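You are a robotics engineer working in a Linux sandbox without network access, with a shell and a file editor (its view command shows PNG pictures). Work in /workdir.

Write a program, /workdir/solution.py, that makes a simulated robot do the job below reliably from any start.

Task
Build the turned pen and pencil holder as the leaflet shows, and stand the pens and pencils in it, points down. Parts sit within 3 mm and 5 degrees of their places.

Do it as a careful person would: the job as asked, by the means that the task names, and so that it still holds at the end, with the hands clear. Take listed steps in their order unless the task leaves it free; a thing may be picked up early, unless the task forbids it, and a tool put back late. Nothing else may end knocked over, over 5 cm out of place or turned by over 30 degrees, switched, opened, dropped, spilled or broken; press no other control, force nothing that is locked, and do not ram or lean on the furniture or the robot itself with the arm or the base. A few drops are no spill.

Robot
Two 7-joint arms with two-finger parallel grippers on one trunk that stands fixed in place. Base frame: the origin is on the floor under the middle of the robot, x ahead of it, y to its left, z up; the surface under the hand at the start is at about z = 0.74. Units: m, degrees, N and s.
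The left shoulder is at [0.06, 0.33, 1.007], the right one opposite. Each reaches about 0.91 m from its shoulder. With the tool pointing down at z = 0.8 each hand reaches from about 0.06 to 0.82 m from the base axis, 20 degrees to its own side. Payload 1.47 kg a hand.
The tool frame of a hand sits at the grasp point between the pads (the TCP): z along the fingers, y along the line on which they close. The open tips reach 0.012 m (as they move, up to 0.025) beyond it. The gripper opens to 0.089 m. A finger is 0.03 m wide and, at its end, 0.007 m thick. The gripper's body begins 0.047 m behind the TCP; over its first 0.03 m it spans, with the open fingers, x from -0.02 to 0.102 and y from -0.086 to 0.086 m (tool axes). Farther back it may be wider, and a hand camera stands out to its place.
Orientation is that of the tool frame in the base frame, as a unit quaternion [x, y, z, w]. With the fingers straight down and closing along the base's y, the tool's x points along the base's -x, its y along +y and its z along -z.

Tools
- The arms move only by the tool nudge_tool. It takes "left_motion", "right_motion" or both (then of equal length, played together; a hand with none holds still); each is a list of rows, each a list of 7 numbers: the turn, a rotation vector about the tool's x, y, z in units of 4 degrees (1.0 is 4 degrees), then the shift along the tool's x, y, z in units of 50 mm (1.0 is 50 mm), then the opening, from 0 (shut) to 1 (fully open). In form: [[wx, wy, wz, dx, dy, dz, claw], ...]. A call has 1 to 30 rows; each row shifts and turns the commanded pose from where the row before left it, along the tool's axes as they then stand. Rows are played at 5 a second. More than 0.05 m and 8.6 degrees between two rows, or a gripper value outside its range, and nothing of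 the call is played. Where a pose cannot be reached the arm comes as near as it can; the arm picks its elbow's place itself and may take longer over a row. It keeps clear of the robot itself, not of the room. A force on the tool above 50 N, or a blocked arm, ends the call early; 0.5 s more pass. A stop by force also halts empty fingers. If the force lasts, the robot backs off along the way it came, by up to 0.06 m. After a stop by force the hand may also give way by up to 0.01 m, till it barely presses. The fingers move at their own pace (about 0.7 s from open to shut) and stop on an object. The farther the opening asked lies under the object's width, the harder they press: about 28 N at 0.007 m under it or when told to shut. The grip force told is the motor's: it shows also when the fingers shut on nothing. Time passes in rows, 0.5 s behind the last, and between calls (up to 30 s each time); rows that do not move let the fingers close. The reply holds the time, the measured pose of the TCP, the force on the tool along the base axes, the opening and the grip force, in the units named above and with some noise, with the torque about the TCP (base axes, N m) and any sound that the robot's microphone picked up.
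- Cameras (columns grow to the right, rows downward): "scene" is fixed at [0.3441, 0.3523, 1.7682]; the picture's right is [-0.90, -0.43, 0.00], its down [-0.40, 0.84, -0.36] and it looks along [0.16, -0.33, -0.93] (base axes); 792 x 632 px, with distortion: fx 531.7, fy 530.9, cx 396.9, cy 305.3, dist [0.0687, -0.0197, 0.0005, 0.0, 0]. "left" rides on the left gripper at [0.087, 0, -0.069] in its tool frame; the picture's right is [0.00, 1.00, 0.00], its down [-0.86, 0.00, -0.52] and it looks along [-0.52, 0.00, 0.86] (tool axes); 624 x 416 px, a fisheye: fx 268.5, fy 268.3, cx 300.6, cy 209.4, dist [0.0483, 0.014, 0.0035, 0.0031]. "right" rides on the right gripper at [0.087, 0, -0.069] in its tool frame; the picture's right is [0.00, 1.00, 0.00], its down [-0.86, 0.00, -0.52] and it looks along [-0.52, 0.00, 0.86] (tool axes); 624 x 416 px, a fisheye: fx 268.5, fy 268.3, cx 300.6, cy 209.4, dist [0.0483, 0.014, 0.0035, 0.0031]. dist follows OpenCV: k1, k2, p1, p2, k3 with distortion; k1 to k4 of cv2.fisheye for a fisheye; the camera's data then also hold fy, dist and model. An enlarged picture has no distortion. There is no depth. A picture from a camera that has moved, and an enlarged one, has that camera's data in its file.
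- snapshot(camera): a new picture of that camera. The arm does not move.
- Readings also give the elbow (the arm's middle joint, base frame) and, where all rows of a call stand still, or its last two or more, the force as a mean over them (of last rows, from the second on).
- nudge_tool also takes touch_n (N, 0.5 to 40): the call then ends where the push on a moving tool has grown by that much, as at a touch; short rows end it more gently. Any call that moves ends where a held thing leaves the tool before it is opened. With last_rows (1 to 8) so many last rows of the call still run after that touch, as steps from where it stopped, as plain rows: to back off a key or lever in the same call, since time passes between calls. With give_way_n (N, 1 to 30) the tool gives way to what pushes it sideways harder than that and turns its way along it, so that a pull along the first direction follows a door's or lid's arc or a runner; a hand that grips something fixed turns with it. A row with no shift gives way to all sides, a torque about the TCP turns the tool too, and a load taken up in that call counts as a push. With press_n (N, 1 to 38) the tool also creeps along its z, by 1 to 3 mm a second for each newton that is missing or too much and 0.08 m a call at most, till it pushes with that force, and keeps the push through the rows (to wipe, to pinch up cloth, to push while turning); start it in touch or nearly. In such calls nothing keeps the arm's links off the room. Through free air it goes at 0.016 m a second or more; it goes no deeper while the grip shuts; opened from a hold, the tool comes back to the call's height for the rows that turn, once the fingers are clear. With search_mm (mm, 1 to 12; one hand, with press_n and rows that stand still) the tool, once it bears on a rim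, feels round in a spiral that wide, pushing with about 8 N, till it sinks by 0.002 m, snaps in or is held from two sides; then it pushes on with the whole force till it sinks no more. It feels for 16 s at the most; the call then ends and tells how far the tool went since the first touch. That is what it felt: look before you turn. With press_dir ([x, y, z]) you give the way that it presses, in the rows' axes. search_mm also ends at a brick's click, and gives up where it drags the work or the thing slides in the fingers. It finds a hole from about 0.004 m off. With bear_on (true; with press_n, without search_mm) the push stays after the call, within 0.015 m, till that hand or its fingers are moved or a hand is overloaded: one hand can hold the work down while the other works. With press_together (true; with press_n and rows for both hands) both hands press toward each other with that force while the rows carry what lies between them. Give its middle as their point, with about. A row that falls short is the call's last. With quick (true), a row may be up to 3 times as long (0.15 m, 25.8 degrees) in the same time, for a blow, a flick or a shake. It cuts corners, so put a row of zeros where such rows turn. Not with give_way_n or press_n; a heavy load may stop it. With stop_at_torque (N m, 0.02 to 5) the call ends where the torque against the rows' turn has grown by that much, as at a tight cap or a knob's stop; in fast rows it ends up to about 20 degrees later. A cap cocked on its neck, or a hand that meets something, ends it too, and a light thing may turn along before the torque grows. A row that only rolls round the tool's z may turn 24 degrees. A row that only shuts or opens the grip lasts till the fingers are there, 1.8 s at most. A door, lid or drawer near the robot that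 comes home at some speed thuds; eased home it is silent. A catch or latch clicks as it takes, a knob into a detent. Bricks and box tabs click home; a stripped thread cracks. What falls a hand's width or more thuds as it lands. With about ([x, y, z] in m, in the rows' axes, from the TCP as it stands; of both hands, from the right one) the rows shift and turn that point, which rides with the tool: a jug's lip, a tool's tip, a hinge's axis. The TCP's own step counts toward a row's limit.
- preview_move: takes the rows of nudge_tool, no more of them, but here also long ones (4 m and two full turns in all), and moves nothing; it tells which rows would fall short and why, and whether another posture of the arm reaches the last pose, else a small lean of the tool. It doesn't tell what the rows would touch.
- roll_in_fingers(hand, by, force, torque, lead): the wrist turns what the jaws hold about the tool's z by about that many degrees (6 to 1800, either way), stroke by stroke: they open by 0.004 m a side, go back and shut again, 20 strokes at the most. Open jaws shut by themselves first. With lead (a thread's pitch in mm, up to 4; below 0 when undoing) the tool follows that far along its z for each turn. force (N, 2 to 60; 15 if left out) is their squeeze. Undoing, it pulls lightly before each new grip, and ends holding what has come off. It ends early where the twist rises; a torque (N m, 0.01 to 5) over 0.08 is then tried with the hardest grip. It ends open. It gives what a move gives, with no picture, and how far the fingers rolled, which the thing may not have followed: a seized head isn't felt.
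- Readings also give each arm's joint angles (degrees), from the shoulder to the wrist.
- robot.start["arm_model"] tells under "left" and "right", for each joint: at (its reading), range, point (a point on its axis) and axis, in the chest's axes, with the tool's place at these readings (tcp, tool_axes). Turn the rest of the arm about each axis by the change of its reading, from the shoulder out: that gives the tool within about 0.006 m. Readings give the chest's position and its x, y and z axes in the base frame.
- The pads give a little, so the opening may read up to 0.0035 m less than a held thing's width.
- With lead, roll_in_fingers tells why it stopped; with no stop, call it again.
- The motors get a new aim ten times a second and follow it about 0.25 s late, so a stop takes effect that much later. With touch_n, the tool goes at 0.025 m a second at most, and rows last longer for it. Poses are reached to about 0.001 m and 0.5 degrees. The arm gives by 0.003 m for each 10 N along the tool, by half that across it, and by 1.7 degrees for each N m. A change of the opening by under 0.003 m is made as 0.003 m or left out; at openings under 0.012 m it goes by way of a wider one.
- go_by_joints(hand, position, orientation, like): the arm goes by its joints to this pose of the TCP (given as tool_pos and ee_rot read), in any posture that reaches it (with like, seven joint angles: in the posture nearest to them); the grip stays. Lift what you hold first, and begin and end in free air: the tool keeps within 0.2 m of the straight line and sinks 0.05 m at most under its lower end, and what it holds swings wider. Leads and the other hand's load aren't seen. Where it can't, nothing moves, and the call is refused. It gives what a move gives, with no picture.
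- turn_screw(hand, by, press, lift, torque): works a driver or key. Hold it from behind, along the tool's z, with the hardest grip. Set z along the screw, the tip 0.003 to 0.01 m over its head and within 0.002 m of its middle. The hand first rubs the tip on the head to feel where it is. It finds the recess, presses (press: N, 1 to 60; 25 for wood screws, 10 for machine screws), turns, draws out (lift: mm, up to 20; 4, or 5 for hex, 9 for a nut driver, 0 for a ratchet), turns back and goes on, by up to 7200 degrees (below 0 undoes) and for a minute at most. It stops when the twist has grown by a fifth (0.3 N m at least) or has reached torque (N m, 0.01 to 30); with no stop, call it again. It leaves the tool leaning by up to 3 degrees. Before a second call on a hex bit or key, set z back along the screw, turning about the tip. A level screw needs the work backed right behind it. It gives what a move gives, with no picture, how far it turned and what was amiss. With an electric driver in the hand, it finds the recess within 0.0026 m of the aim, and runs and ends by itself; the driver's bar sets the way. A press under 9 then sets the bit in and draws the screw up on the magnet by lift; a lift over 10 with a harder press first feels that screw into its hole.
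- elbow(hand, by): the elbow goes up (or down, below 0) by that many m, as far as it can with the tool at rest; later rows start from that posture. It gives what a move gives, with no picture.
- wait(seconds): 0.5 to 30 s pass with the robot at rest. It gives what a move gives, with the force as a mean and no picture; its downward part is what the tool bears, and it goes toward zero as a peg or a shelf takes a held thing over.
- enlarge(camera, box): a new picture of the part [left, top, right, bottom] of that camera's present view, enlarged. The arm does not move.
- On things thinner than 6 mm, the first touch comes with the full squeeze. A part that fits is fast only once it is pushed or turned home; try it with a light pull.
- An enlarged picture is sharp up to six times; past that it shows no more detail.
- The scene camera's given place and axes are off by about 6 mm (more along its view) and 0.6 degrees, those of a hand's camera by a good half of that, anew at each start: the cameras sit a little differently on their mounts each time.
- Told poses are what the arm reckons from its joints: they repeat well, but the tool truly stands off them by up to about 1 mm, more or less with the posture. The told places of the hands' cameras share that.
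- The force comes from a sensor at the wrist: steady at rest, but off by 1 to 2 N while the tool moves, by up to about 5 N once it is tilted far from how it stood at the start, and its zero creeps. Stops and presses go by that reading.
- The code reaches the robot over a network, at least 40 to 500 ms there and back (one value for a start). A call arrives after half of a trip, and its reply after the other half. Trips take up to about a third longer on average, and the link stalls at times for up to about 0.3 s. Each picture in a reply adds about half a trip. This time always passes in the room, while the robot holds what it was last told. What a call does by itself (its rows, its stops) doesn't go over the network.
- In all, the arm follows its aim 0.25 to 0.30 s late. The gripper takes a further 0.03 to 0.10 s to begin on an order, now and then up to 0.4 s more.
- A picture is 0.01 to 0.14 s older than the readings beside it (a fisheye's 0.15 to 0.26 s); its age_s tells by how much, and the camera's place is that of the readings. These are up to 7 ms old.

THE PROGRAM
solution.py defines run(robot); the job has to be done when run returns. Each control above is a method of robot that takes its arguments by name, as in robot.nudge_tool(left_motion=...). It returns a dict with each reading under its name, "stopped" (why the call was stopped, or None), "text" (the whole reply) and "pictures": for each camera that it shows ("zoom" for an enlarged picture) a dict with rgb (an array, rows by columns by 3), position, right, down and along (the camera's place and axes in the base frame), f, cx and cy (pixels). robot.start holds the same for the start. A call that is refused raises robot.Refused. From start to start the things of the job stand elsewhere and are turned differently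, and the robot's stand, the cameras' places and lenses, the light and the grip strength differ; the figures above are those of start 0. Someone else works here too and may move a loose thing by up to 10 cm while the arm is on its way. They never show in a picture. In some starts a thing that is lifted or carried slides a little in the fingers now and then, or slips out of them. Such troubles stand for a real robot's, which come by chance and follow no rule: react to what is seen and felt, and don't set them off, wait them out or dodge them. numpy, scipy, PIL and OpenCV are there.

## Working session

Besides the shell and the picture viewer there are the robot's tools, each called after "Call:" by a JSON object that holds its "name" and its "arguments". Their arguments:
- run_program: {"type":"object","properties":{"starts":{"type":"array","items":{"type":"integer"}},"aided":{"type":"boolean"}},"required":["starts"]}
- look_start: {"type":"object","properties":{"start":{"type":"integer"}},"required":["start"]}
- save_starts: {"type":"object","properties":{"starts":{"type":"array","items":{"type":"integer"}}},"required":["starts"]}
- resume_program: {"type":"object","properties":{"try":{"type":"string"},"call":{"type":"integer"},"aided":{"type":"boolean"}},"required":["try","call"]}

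Start 0 reads:
clock: 0.0
left_tool_pos: [0.4492, 0.111, 1.0133]
left_ee_rot: [0.0, 1.0, 0.0, 0.0]
left_contact_force: [0.0, 0.0, 0.0]
left_wrist_torque: [0.0, 0.0, 0.0]
left_grip_width: 0.0887
left_grasp_force: 0.1
left_joint angles: [27.1, -5.9, 2.1, 115.8, 0.2, 70.1, -150.8]
left_elbow: [0.079, 0.318, 1.3041]
right_tool_pos: [0.3961, -0.2391, 1.0812]
right_ee_rot: [-0.001, 1.0, 0.0, 0.0]
right_contact_force: [0.0, 0.0, 0.0]
right_wrist_torque: [0.0, 0.0, 0.0]
right_grip_width: 0.0887
right_grasp_force: 0.0
right_joint angles: [76.4, -39.1, -42.6, 121.1, -25.3, 89.8, -139.1]
right_elbow: [0.0579, -0.4891, 1.259]
chest position: [0.0, 0.0, 1.007]
chest axes: [[1.0, 0.0004, 0.0], [-0.0004, 1.0, 0.0], [0.0, 0.0, 1.0]]
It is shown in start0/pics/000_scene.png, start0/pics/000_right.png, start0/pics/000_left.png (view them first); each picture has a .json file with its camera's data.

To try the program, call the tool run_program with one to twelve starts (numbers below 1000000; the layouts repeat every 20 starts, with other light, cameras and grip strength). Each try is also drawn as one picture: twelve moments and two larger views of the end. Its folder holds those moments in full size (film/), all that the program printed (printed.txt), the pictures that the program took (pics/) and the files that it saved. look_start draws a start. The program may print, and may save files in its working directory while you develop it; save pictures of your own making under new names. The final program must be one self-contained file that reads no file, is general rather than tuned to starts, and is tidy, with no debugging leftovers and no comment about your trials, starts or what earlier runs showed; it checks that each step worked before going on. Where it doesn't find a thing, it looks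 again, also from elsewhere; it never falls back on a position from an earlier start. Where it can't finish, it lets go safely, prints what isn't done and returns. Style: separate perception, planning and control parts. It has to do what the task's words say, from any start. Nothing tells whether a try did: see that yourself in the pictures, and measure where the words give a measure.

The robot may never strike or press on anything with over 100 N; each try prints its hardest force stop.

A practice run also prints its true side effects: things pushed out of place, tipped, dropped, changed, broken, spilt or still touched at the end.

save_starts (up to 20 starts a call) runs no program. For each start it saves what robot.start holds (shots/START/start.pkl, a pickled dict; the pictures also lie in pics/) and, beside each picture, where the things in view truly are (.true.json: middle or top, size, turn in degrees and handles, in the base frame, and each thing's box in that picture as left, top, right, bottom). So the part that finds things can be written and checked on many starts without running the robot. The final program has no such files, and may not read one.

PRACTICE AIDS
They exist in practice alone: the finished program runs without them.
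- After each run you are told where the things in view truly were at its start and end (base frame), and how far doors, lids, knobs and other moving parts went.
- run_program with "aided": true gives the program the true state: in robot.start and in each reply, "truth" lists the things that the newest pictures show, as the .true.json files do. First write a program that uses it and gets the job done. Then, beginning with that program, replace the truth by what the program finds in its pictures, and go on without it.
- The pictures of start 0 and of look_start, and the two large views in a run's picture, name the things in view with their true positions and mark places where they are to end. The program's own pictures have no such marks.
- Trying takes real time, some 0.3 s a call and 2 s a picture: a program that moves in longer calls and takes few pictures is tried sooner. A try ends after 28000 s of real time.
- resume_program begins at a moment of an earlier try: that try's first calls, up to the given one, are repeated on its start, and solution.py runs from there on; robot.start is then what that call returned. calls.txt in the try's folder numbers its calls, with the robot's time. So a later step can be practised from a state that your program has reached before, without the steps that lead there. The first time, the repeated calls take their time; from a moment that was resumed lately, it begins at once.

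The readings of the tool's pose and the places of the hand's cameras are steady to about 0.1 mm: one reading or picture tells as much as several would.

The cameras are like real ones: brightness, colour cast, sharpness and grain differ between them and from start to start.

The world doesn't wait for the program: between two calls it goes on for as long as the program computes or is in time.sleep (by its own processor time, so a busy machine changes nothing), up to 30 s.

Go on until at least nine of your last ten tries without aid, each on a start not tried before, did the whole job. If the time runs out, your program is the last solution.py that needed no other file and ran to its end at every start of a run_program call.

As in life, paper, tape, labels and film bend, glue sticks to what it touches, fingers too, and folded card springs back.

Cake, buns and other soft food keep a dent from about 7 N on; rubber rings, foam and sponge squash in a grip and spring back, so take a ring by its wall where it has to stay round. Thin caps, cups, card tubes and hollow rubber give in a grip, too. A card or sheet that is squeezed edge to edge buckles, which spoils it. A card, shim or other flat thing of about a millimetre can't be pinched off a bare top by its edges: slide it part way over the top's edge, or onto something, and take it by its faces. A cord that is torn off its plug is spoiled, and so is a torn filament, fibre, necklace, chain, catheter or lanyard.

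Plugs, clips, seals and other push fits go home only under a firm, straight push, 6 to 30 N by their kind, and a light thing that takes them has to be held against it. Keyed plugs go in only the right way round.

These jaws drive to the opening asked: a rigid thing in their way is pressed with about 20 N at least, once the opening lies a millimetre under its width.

```bash
cd /workdir && ls -laR . | head -60 && for f in start0/pics/*.json; do echo $f; cat $f; echo; done; nproc; free -g; python3 -V; pip list 2>/dev/null
```

```text
.:
total 16
drwxr-xr-x  4 agent agent 4096 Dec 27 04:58 .
drwxr-xr-x 22 root  root  4096 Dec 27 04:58 ..
drwxr-xr-x  2 agent agent 4096 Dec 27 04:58 pics
drwxr-xr-x  3 agent agent 4096 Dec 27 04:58 start0

./pics:
total 8
drwxr-xr-x 2 agent agent 4096 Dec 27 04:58 .
drwxr-xr-x 4 agent agent 4096 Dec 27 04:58 ..

./start0:
total 12
drwxr-xr-x 3 agent agent 4096 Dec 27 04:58 .
drwxr-xr-x 4 agent agent 4096 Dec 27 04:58 ..
drwxr-xr-x 2 agent agent 4096 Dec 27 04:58 pics

./start0/pics:
total 1524
drwxr-xr-x 2 agent agent   4096 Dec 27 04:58 .
drwxr-xr-x 3 agent agent   4096 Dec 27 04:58 ..
-rw-r--r-- 1 agent agent    270 Jan  1  1970 000_left.json
-rw-r--r-- 1 agent agent 392382 Jan  1  1970 000_left.png
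-rw-r--r-- 1 agent agent    269 Jan  1  1970 000_right.json
-rw-r--r-- 1 agent agent 398333 Jan  1  1970 000_right.png
-rw-r--r-- 1 agent agent    273 Jan  1  1970 000_scene.json
-rw-r--r-- 1 agent agent 743758 Jan  1  1970 000_scene.png
start0/pics/000_left.json
{"position": [0.3629, 0.1108, 1.082], "right": [-0.0004, 1.0, -0.0008], "down": [0.8568, 0.0007, 0.5157], "along": [0.5157, -0.0005, -0.8568], "f": 268.5, "cx": 300.6, "cy": 209.4, "fy": 268.3, "dist": [0.0483, 0.014, 0.0035, 0.0031], "model": "fisheye", "age_s": 0.229}
start0/pics/000_right.json
{"position": [0.3102, -0.2396, 1.1515], "right": [-0.0016, 1.0, -0.0004], "down": [0.8568, 0.0016, 0.5157], "along": [0.5157, 0.0005, -0.8568], "f": 268.5, "cx": 300.6, "cy": 209.4, "fy": 268.3, "dist": [0.0483, 0.014, 0.0035, 0.0031], "model": "fisheye", "age_s": 0.2}
start0/pics/000_scene.json
{"position": [0.3441, 0.3523, 1.7682], "right": [-0.9019, -0.432, 0.0], "down": [-0.4026, 0.8406, -0.3623], "along": [0.1565, -0.3267, -0.9321], "f": 531.7, "cx": 396.9, "cy": 305.3, "fy": 530.9, "dist": [0.0687, -0.0197, 0.0005, 0.0, 0], "model": "radial", "age_s": 0.082}
2
               total        used        free      shared  buff/cache   available
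Mem:               3           0           3           0           0           3
Swap:              0           0           0
Python 3.13.15
```

View /workdir/start0/pics/000_scene.png

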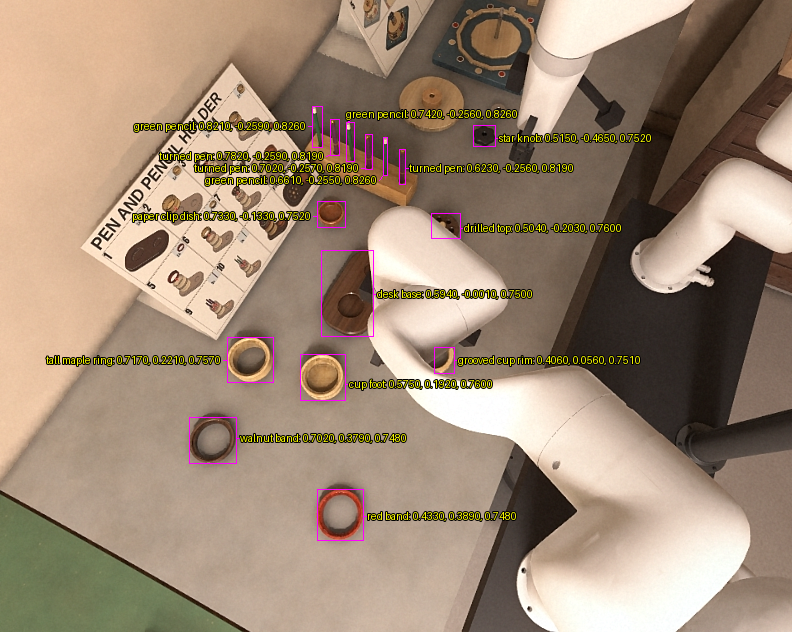

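View /workdir/start0/pics/000_right.png

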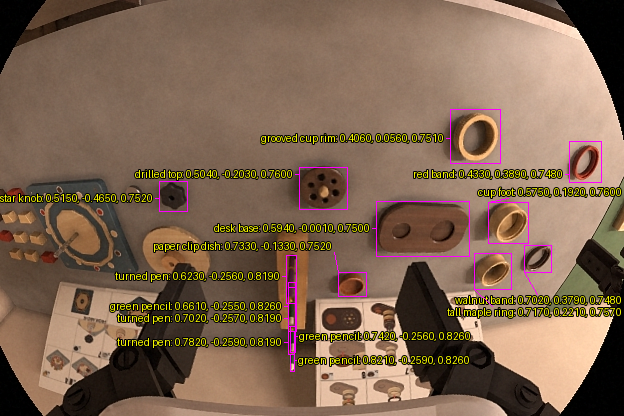

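View /workdir/start0/pics/000_left.png

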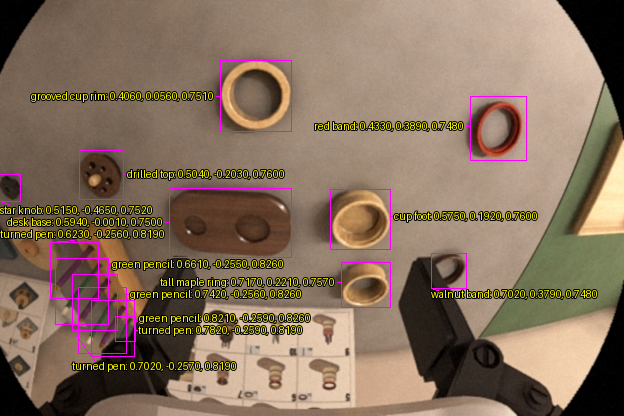

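Call:
{"name": "save_starts", "arguments": {"starts": [0,1,2,3,4,5,6,7,8,9,10,11,12,13,14,15,16,17,18,19]}}

```text
shots/0: start.pkl, pics/000_scene.true.json, pics/000_right.true.json, pics/000_left.true.json
shots/1: start.pkl, pics/000_scene.true.json, pics/000_right.true.json, pics/000_left.true.json
shots/2: start.pkl, pics/000_scene.true.json, pics/000_right.true.json, pics/000_left.true.json
shots/3: start.pkl, pics/000_scene.true.json, pics/000_right.true.json, pics/000_left.true.json
shots/4: start.pkl, pics/000_scene.true.json, pics/000_right.true.json, pics/000_left.true.json
shots/5: start.pkl, pics/000_scene.true.json, pics/000_right.true.json, pics/000_left.true.json
shots/6: start.pkl, pics/000_scene.true.json, pics/000_right.true.json, pics/000_left.true.json
shots/7: start.pkl, pics/000_scene.true.json, pics/000_right.true.json, pics/000_left.true.json
shots/8: start.pkl, pics/000_scene.true.json, pics/000_right.true.json, pics/000_left.true.json
shots/9: start.pkl, pics/000_scene.true.json, pics/000_right.true.json, pics/000_left.true.json
shots/10: start.pkl, pics/000_scene.true.json, pics/000_right.true.json, pics/000_left.true.json
shots/11: start.pkl, pics/000_scene.true.json, pics/000_right.true.json, pics/000_left.true.json
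shots/12: start.pkl, pics/000_scene.true.json, pics/000_right.true.json, pics/000_left.true.json
shots/13: start.pkl, pics/000_scene.true.json, pics/000_right.true.json, pics/000_left.true.json
shots/14: start.pkl, pics/000_scene.true.json, pics/000_right.true.json, pics/000_left.true.json
shots/15: start.pkl, pics/000_scene.true.json, pics/000_right.true.json, pics/000_left.true.json
shots/16: start.pkl, pics/000_scene.true.json, pics/000_right.true.json, pics/000_left.true.json
shots/17: start.pkl, pics/000_scene.true.json, pics/000_right.true.json, pics/000_left.true.json
shots/18: start.pkl, pics/000_scene.true.json, pics/000_right.true.json, pics/000_left.true.json
shots/19: start.pkl, pics/000_scene.true.json, pics/000_right.true.json, pics/000_left.true.json
```

```bash
cd /workdir && cat > solution.py <<'E'
def run(robot):
    for k,v in robot.start.items():
        if k!='pictures': print(k, v)
    r=robot.enlarge(camera="scene", box=[70,50,350,350])
    print(r['text'])
    r=robot.enlarge(camera="scene", box=[100,180,260,340])
    r=robot.enlarge(camera="scene", box=[180,70,340,240])
    r=robot.enlarge(camera="right", box=[300,280,470,416])
    print({k:v for k,v in r['pictures']['zoom'].items() if k!='rgb'}, r['pictures']['zoom']['rgb'].shape)
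    print(dir(robot))
E
```

```text
(no output)
```

Call:
{"name": "run_program", "arguments": {"starts": [0], "aided": true}}

```text
start 0: the program ran to its end; ended at 1 s after 4 calls; force stops 0; side effects: none; picture: runs/002_start0/film.png
truly, at the start (base frame, m): desk base middle [0.594, -0.001, 0.75], turned -93.0 degrees; cup foot middle [0.575, 0.192, 0.76], turned 80.0 degrees; walnut band middle [0.702, 0.379, 0.748], turned 139.0 degrees; tall maple ring middle [0.717, 0.221, 0.757], turned -96.0 degrees; red band middle [0.433, 0.389, 0.748], turned 44.0 degrees; grooved cup rim middle [0.406, 0.056, 0.751], turned 76.0 degrees; drilled top middle [0.504, -0.203, 0.76], turned -49.0 degrees; paper clip dish middle [0.733, -0.133, 0.752], turned -149.0 degrees; turned pen middle [0.623, -0.256, 0.819], turned 89.0 degrees; green pencil middle [0.661, -0.255, 0.826], turned 89.0 degrees; turned pen middle [0.702, -0.257, 0.819], turned 89.0 degrees; green pencil middle [0.742, -0.256, 0.826], turned 89.0 degrees; turned pen middle [0.782, -0.259, 0.819], turned 89.0 degrees; green pencil middle [0.821, -0.259, 0.826], turned 89.0 degrees; star knob middle [0.515, -0.465, 0.752], turned 90.0 degrees
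truly, at the end (base frame, m): desk base middle [0.594, -0.001, 0.75], turned -93.0 degrees; cup foot middle [0.575, 0.192, 0.76], turned 80.0 degrees; walnut band middle [0.702, 0.379, 0.748], turned 139.0 degrees; tall maple ring middle [0.717, 0.221, 0.757], turned -96.0 degrees; red band middle [0.433, 0.389, 0.748], turned 44.0 degrees; grooved cup rim middle [0.406, 0.056, 0.751], turned 76.0 degrees; drilled top middle [0.504, -0.203, 0.76], turned -49.0 degrees; paper clip dish middle [0.733, -0.133, 0.752], turned -149.0 degrees; turned pen middle [0.623, -0.256, 0.819], turned 89.0 degrees; green pencil middle [0.661, -0.255, 0.826], turned 89.0 degrees; turned pen middle [0.702, -0.257, 0.819], turned 89.0 degrees; green pencil middle [0.742, -0.256, 0.826], turned 89.0 degrees; turned pen middle [0.782, -0.259, 0.819], turned 89.0 degrees; green pencil middle [0.821, -0.259, 0.826], turned 89.0 degrees; star knob middle [0.515, -0.465, 0.752], turned 90.0 degrees
0.821, -0.259, 0.826], 'size': [0.008, 0.008, 0.16], 'yaw': 89.0, 'tilt': 1, 'foot_top_z': [0.746, 0.906]}, {'name': 'star knob', 'centre': [0.515, -0.465, 0.752], 'size': [0.05, 0.05, 0.024], 'yaw': 90.0, 'tilt': 0, 'foot_top_z': [0.74, 0.764]}]
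arm_model {'left': {'at': [27.14, -5.88, 2.14, 115.76, 0.23, 70.1, -150.8], 'range': [[-175.0, 175.0], [-116.0, 118.0], [-175.0, 175.0], [-3.0, 181.0], [-175.0, 175.0], [-95.0, 178.0], [-175.0, 175.0]], 'point': [[0.06, 0.33, 0.0], [0.06, 0.33, 0.0], [0.0333, 0.3437, 0.2915], [0.0789, 0.3181, 0.2968], [0.3829, 0.1479, 0.2532], [0.3829, 0.1479, 0.2532], [0.4492, 0.1108, 0.1562]], 'axis': [[0.0, 0.0, -1.0], [0.4562, 0.8899, 0.0], [0.0911, -0.0467, -0.9947], [0.489, 0.8723, 0.0038], [-0.8209, 0.4587, 0.3401], [0.4878, 0.873, 0.0], [-0.0002, 0.0001, 1.0]], 'slides': [False, False, False, False, False, False, False], 'tcp': [0.4493, 0.1108, 0.0064], 'tool_axes': [[-1.0, -0.0001, -0.0002], [-0.0001, 1.0, -0.0001], [0.0002, -0.0001, -1.0]]}, 'right': {'at': [76.43, -39.11, -42.6, 121.05, -25.26, 89.83, -139.09], 'range': [[-175.0, 175.0], [-116.0, 118.0], [-175.0, 175.0], [-3.0, 181.0], [-175.0, 175.0], [-95.0, 178.0], [-175.0, 175.0]], 'point': [[0.06, -0.33, 0.0], [0.06, -0.33, 0.0], [0.0166, -0.5097, 0.2274], [0.0582, -0.4889, 0.2517], [0.3386, -0.2891, 0.321], [0.3386, -0.2891, 0.321], [0.396, -0.2392, 0.224]], 'axis': [[0.0, 0.0, 1.0], [-0.9721, 0.2347, 0.0], [-0.148, -0.6132, 0.776], [-0.5923, 0.6833, 0.427], [0.7549, 0.6558, -0.0025], [-0.6559, 0.7549, 0.0003], [0.0001, 0.0005, -1.0]], 'slides': [False, False, False, False, False, False, False], 'tcp': [0.396, -0.2391, 0.0742], 'tool_axes': [[-1.0, -0.0012, -0.0001], [-0.0012, 1.0, 0.0005], [0.0001, 0.0005, -1.0]]}}
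2.13 times; it has an f, cx and cy of its own
{'position': array([ 0.3101, -0.2398,  1.1515]), 'right': array([-1.3e-03,  1.0e+00, -4.0e-04]), 'down': array([0.8568, 0.0013, 0.5157]), 'along': array([ 5.157e-01,  3.000e-04, -8.568e-01]), 'f': 715.5, 'cx': 1.8, 'cy': -163.8, 'age_s': 0.176} (624, 624, 3)
['Refused', '__class__', '__delattr__', '__dict__', '__dir__', '__doc__', '__eq__', '__firstlineno__', '__format__', '__ge__', '__getattr__', '__getattribute__', '__getstate__', '__gt__', '__hash__', '__init__', '__init_subclass__', '__le__', '__lt__', '__module__', '__ne__', '__new__', '__reduce__', '__reduce_ex__', '__repr__', '__setattr__', '__sizeof__', '__static_attributes__', '__str__', '__subclasshook__', '__weakref__', '_answer', '_n', 'start']
```

```bash
cd /workdir && ls -R runs | head -50; cat runs/002_start0/printed.txt | cut -c1-3000; cat runs/002_start0/calls.txt; cat shots/0/pics/000_scene.true.json
```

```text
runs:
002_start0

runs/002_start0:
calls.txt
film
film.png
pics
printed.txt
solution.py

runs/002_start0/film:
00_0s.png
01_0s.png
02_0s.png
03_0s.png
04_0s.png
05_0s.png
06_1s.png
07_1s.png
08_1s.png
09_1s.png
10_1s.png
11_1s.png

runs/002_start0/pics:
000_left.json
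000_left.png
000_right.json
000_right.png
000_scene.json
000_scene.png
001_zoom.json
001_zoom.png
002_zoom.json
002_zoom.png
003_zoom.json
003_zoom.png
004_zoom.json
004_zoom.png
stopped None
text clock: 0.0
left_tool_pos: [0.4492, 0.111, 1.0133]
left_ee_rot: [0.0, 1.0, 0.0, 0.0]
left_contact_force: [0.0, 0.0, 0.0]
left_wrist_torque: [0.0, 0.0, 0.0]
left_grip_width: 0.0887
left_grasp_force: 0.1
left_joint angles: [27.1, -5.9, 2.1, 115.8, 0.2, 70.1, -150.8]
left_elbow: [0.079, 0.318, 1.3041]
right_tool_pos: [0.3961, -0.2391, 1.0812]
right_ee_rot: [-0.001, 1.0, 0.0, 0.0]
right_contact_force: [0.0, 0.0, 0.0]
right_wrist_torque: [0.0, 0.0, 0.0]
right_grip_width: 0.0887
right_grasp_force: 0.0
right_joint angles: [76.4, -39.1, -42.6, 121.1, -25.3, 89.8, -139.1]
right_elbow: [0.0579, -0.4891, 1.259]
chest position: [0.0, 0.0, 1.007]
chest axes: [[1.0, 0.0004, 0.0], [-0.0004, 1.0, 0.0], [0.0, 0.0, 1.0]]
clock 0.0
left_tool_pos [0.4492, 0.111, 1.0133]
left_ee_rot [0.0, 1.0, 0.0, 0.0]
left_contact_force [0.0, 0.0, 0.0]
left_wrist_torque [0.0, 0.0, 0.0]
left_grip_width 0.0887
left_grasp_force 0.1
left_joint angles [27.1, -5.9, 2.1, 115.8, 0.2, 70.1, -150.8]
left_elbow [0.079, 0.318, 1.3041]
right_tool_pos [0.3961, -0.2391, 1.0812]
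right_ee_rot [-0.001, 1.0, 0.0, 0.0]
right_contact_force [0.0, 0.0, 0.0]
right_wrist_torque [0.0, 0.0, 0.0]
right_grip_width 0.0887
right_grasp_force 0.0
right_joint angles [76.4, -39.1, -42.6, 121.1, -25.3, 89.8, -139.1]
right_elbow [0.0579, -0.4891, 1.259]
chest position [0.0, 0.0, 1.007]
chest axes [[1.0, 0.0004, 0.0], [-0.0004, 1.0, 0.0], [0.0, 0.0, 1.0]]
truth [{'name': 'desk base', 'centre': [0.594, -0.001, 0.75], 'size': [0.19, 0.11, 0.02], 'yaw': -93.0, 'tilt': 0, 'foot_top_z': [0.74, 0.76]}, {'name': 'cup foot', 'centre': [0.575, 0.192, 0.76], 'size': [0.08, 0.08, 0.041], 'yaw': 80.0, 'tilt': 0, 'foot_top_z': [0.74, 0.781]}, {'name': 'walnut band', 'centre': [0.702, 0.379, 0.748], 'size': [0.08, 0.08, 0.016], 'yaw': 139.0, 'tilt': 0, 'foot_top_z': [0.74, 0.756]}, {'name': 'tall maple ring', 'centre': [0.717, 0.221, 0.757], 'size': [0.08, 0.08, 0.035], 'yaw': -96.0, 'tilt': 0, 'foot_top_z': [0.74, 0.775]}, {'name': 'red band', 'centre': [0.433, 0.389, 0.748], 'size': [0.08, 0.08, 0.016], 'yaw': 44.0, 'tilt': 0, 'foot_top_z': [0.74, 0.756]}, {'name': 'grooved cup rim', 'centre': [0.406, 0.056, 0.751], 'size': [0.08, 0.08, 0.023], 'yaw': 76.0, 'tilt': 0, 'foot_top_z': [0.74, 0.763]}, {'name': 'drilled top', 'centre': [0.504, -0.203, 0.76], 'size': [0.077, 0.077, 0.039], 'yaw': -49.0, 'tilt': 0, 'foot_top_z': [0.74, 0.779]}, {'name': 'paper clip dish', 'centre': [0.733, -0.133, 0.752], 'size': [0.056, 0.056, 0.025], 'yaw': -149.0, 'tilt': 0, 'foot_top_z': [0.74, 0.765]}, {'name': 'turned pen', 'centre': [0.623, -0.256, 0.819], 'size': [0.011, 0.011, 0.145], 'yaw': 89.0, 'tilt': 1, 'foot_top_z': [0.746, 0.891]}, {'name': 'green pencil', 'centre': [0.661, -0.255, 0.826], 'size': [0.008, 0.008, 0.16], 'yaw': 89.0, 'tilt': 1, 'foot_top_z': [0.746, 0.906]}, {'name': 'turned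 pen', 'centre': [0.702, -0.257, 0.819], 'size': [0.011, 0.011, 0.145], 'yaw': 89.0, 'tilt': 1, 'foot_top_z': [0.746, 0.891]}, {'name': 'green pencil', 'centre': [0.742, -0.256, 0.826], 'size': [0.008, 0.008, 0.16], 'yaw': 89.0, 'tilt': 1, 'foot_top_z': [0.746, 0.906]}, {'name': 'turned pen', 'centre': [0.782, -0.259, 0.819], 'size': [0.011, 0.011, 0.145], 'yaw': 89.0, 'tilt': 1, 'foot_top_z': [0.746, 0.891]}, {'name': 'green pencil', 'centre': [0.821, -0.259, 0.826], 'size': [0.008, 0.008, 0.16], 'yaw': 89.0, 'tilt': 1, 'foot_top_z': [0.746, 0.906]}, {'name': 'star knob', 'centre': [0.515, -0.465, 0.752], 'size': [0.05, 0.05, 0.024], 'yaw': 90.0, 'tilt': 0, 'foot_top_z': [0.74, 0.764]}]
arm_model {'left': {'at': [27.14, -5.88, 2.14, 115.76, 0.23, 70.1, -150.8], 'range': [[-175.0, 175.0], [-116.0, 118.0], [-175.0, 175.0], [-3.0, 181.0], [-175.0, 175.0], [-95.0, 178.0], [-175.0, 175.0]], 'point': [[0.06, 0.33, 0.0], [0.06, 0.33, 0.0], [0.0333, 0.3437, 0.2915], [0.0789, 0.3181, 0.2968], [0.3829, 0.1479, 0.2532], [0.3829, 0.1479, 0.2532], [0.4492, 0.1108, 0.1562]], 'axis': [[0.0, 0.0, -1.0], [0.4562, 0.8899, 0.0], [0.0911, -0.0467, -0.9947], [0.489, 0.8723, 0.0038], [-0.8209, 0.4587, 0.3401], [0.4878, 0.873, 0.0], [-0.0002, 0.0001, 1.0]], 'slides': [False, False, False, False, False, False, False], 'tcp': [0.4493, 0.1108, 0.0064], 'tool_axes': [[-1.0, -0.0001, -0.0002], [-0.0001, 1.0, -0.0001], [0.0002, -0.0001, -1.0]]}, 'right': {'at': [76.43, -39.11, -42.6, 121.05, -25.26, 89.83, -139.09], 'range': [[-175.0, 175.0], [-116.0, 118.0], [-175.0, 175.0], [-3.0, 181.0], [-175.0, 175.0], [-95.0, 178.0], [-175.0, 175.0]], 'point': [[0.06, -0.33, 0.0], [0.06, -0.33, 0.0], [0.0166, -0.5097, 0.2274], [0.0582, -0.4889, 0.2517], [0.3386, -0.2891, 0.321], [0.3386, -0.2891, 0.321], [0.396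, -0.2392, 0.224]], 'axis': [[0.0, 0.0, 1.0], [-0.9721, 0.2347, 0.0], [-0.148, -0.6132, 0.776], [-0.5923, 0.6833, 0.427], [0.7549, 0.6558, -0.0025], [-0.6559, 0.7549, 0.0003], [0.0001, 0.0005, -1.0]], 'slides': [False, False, False, False, False, False, False], 'tcp': [0.396, -0.2391, 0.0742], 'tool_axes': [[-1.0, -0.0012, -0.0001], [-0.0012, 1.0, 0.0005], [0.0001, 0.0005, -1.0]]}}
2.13 times; it has an f, cx and cy of its own
{'position': array([ 0.3101, -0.2398,  1.1515]), 'right': array([-1.3e-03,  1.0e+00, -4.0e-04]), 'down': array([0.8568, 0.0013, 0.5157]), 'along': array([ 5.157e-01,  3.000e-04, -8.568e-01]), 'f': 715.5, 'cx': 1.8, 'cy': -163.8, 'age_s': 0.176} (624, 624, 3)
['Refused', '__class__', '__delattr__', '__dict__', '__dir__', '__doc__', '__eq__', '__firstlineno__', '__format__', '__ge__', '__getattr__', '__getattribute__', '__getstate__', '__gt__', '__hash__', '__init__', '__init_subclass__', '__le__', '__lt__', '__module__', '__ne__', '__new__', '__reduce__', '__reduce_ex__', '__repr__', '__setattr__', '__sizeof__', '__static_attributes__', '__str__', '__subclasshook__', '__weakref__', '_answer', '_n', 'start']
1 0.1 s enlarge
2 0.5 s enlarge
3 0.8 s enlarge
4 1.1 s enlarge
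{"time_s": 0.0, "things": [{"name": "desk base", "centre": [0.594, -0.001, 0.75], "size": [0.19, 0.11, 0.02], "yaw": -93.0, "tilt": 0, "foot_top_z": [0.74, 0.76], "box": [321, 250, 373, 336]}, {"name": "cup foot", "centre": [0.575, 0.192, 0.76], "size": [0.08, 0.08, 0.041], "yaw": 80.0, "tilt": 0, "foot_top_z": [0.74, 0.781], "box": [300, 354, 345, 400]}, {"name": "walnut band", "centre": [0.702, 0.379, 0.748], "size": [0.08, 0.08, 0.016], "yaw": 139.0, "tilt": 0, "foot_top_z": [0.74, 0.756], "box": [189, 417, 236, 463]}, {"name": "tall maple ring", "centre": [0.717, 0.221, 0.757], "size": [0.08, 0.08, 0.035], "yaw": -96.0, "tilt": 0, "foot_top_z": [0.74, 0.775], "box": [227, 337, 273, 382]}, {"name": "red band", "centre": [0.433, 0.389, 0.748], "size": [0.08, 0.08, 0.016], "yaw": 44.0, "tilt": 0, "foot_top_z": [0.74, 0.756], "box": [317, 489, 363, 540]}, {"name": "grooved cup rim", "centre": [0.406, 0.056, 0.751], "size": [0.08, 0.08, 0.023], "yaw": 76.0, "tilt": 0, "foot_top_z": [0.74, 0.763], "box": [434, 347, 454, 373]}, {"name": "drilled top", "centre": [0.504, -0.203, 0.76], "size": [0.077, 0.077, 0.039], "yaw": -49.0, "tilt": 0, "foot_top_z": [0.74, 0.779], "box": [431, 213, 460, 238]}, {"name": "paper clip dish", "centre": [0.733, -0.133, 0.752], "size": [0.056, 0.056, 0.025], "yaw": -149.0, "tilt": 0, "foot_top_z": [0.74, 0.765], "box": [317, 201, 345, 227]}, {"name": "turned pen", "centre": [0.623, -0.256, 0.819], "size": [0.011, 0.011, 0.145], "yaw": 89.0, "tilt": 1, "foot_top_z": [0.746, 0.891], "box": [399, 149, 405, 184]}, {"name": "green pencil", "centre": [0.661, -0.255, 0.826], "size": [0.008, 0.008, 0.16], "yaw": 89.0, "tilt": 1, "foot_top_z": [0.746, 0.906], "box": [383, 137, 387, 175]}, {"name": "turned pen", "centre": [0.702, -0.257, 0.819], "size":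 [0.011, 0.011, 0.145], "yaw": 89.0, "tilt": 1, "foot_top_z": [0.746, 0.891], "box": [365, 134, 372, 169]}, {"name": "green pencil", "centre": [0.742, -0.256, 0.826], "size": [0.008, 0.008, 0.16], "yaw": 89.0, "tilt": 1, "foot_top_z": [0.746, 0.906], "box": [346, 122, 354, 161]}, {"name": "turned pen", "centre": [0.782, -0.259, 0.819], "size": [0.011, 0.011, 0.145], "yaw": 89.0, "tilt": 1, "foot_top_z": [0.746, 0.891], "box": [330, 119, 339, 155]}, {"name": "green pencil", "centre": [0.821, -0.259, 0.826], "size": [0.008, 0.008, 0.16], "yaw": 89.0, "tilt": 1, "foot_top_z": [0.746, 0.906], "box": [312, 106, 322, 147]}, {"name": "star knob", "centre": [0.515, -0.465, 0.752], "size": [0.05, 0.05, 0.024], "yaw": 90.0, "tilt": 0, "foot_top_z": [0.74, 0.764], "box": [473, 125, 495, 146]}]}
```

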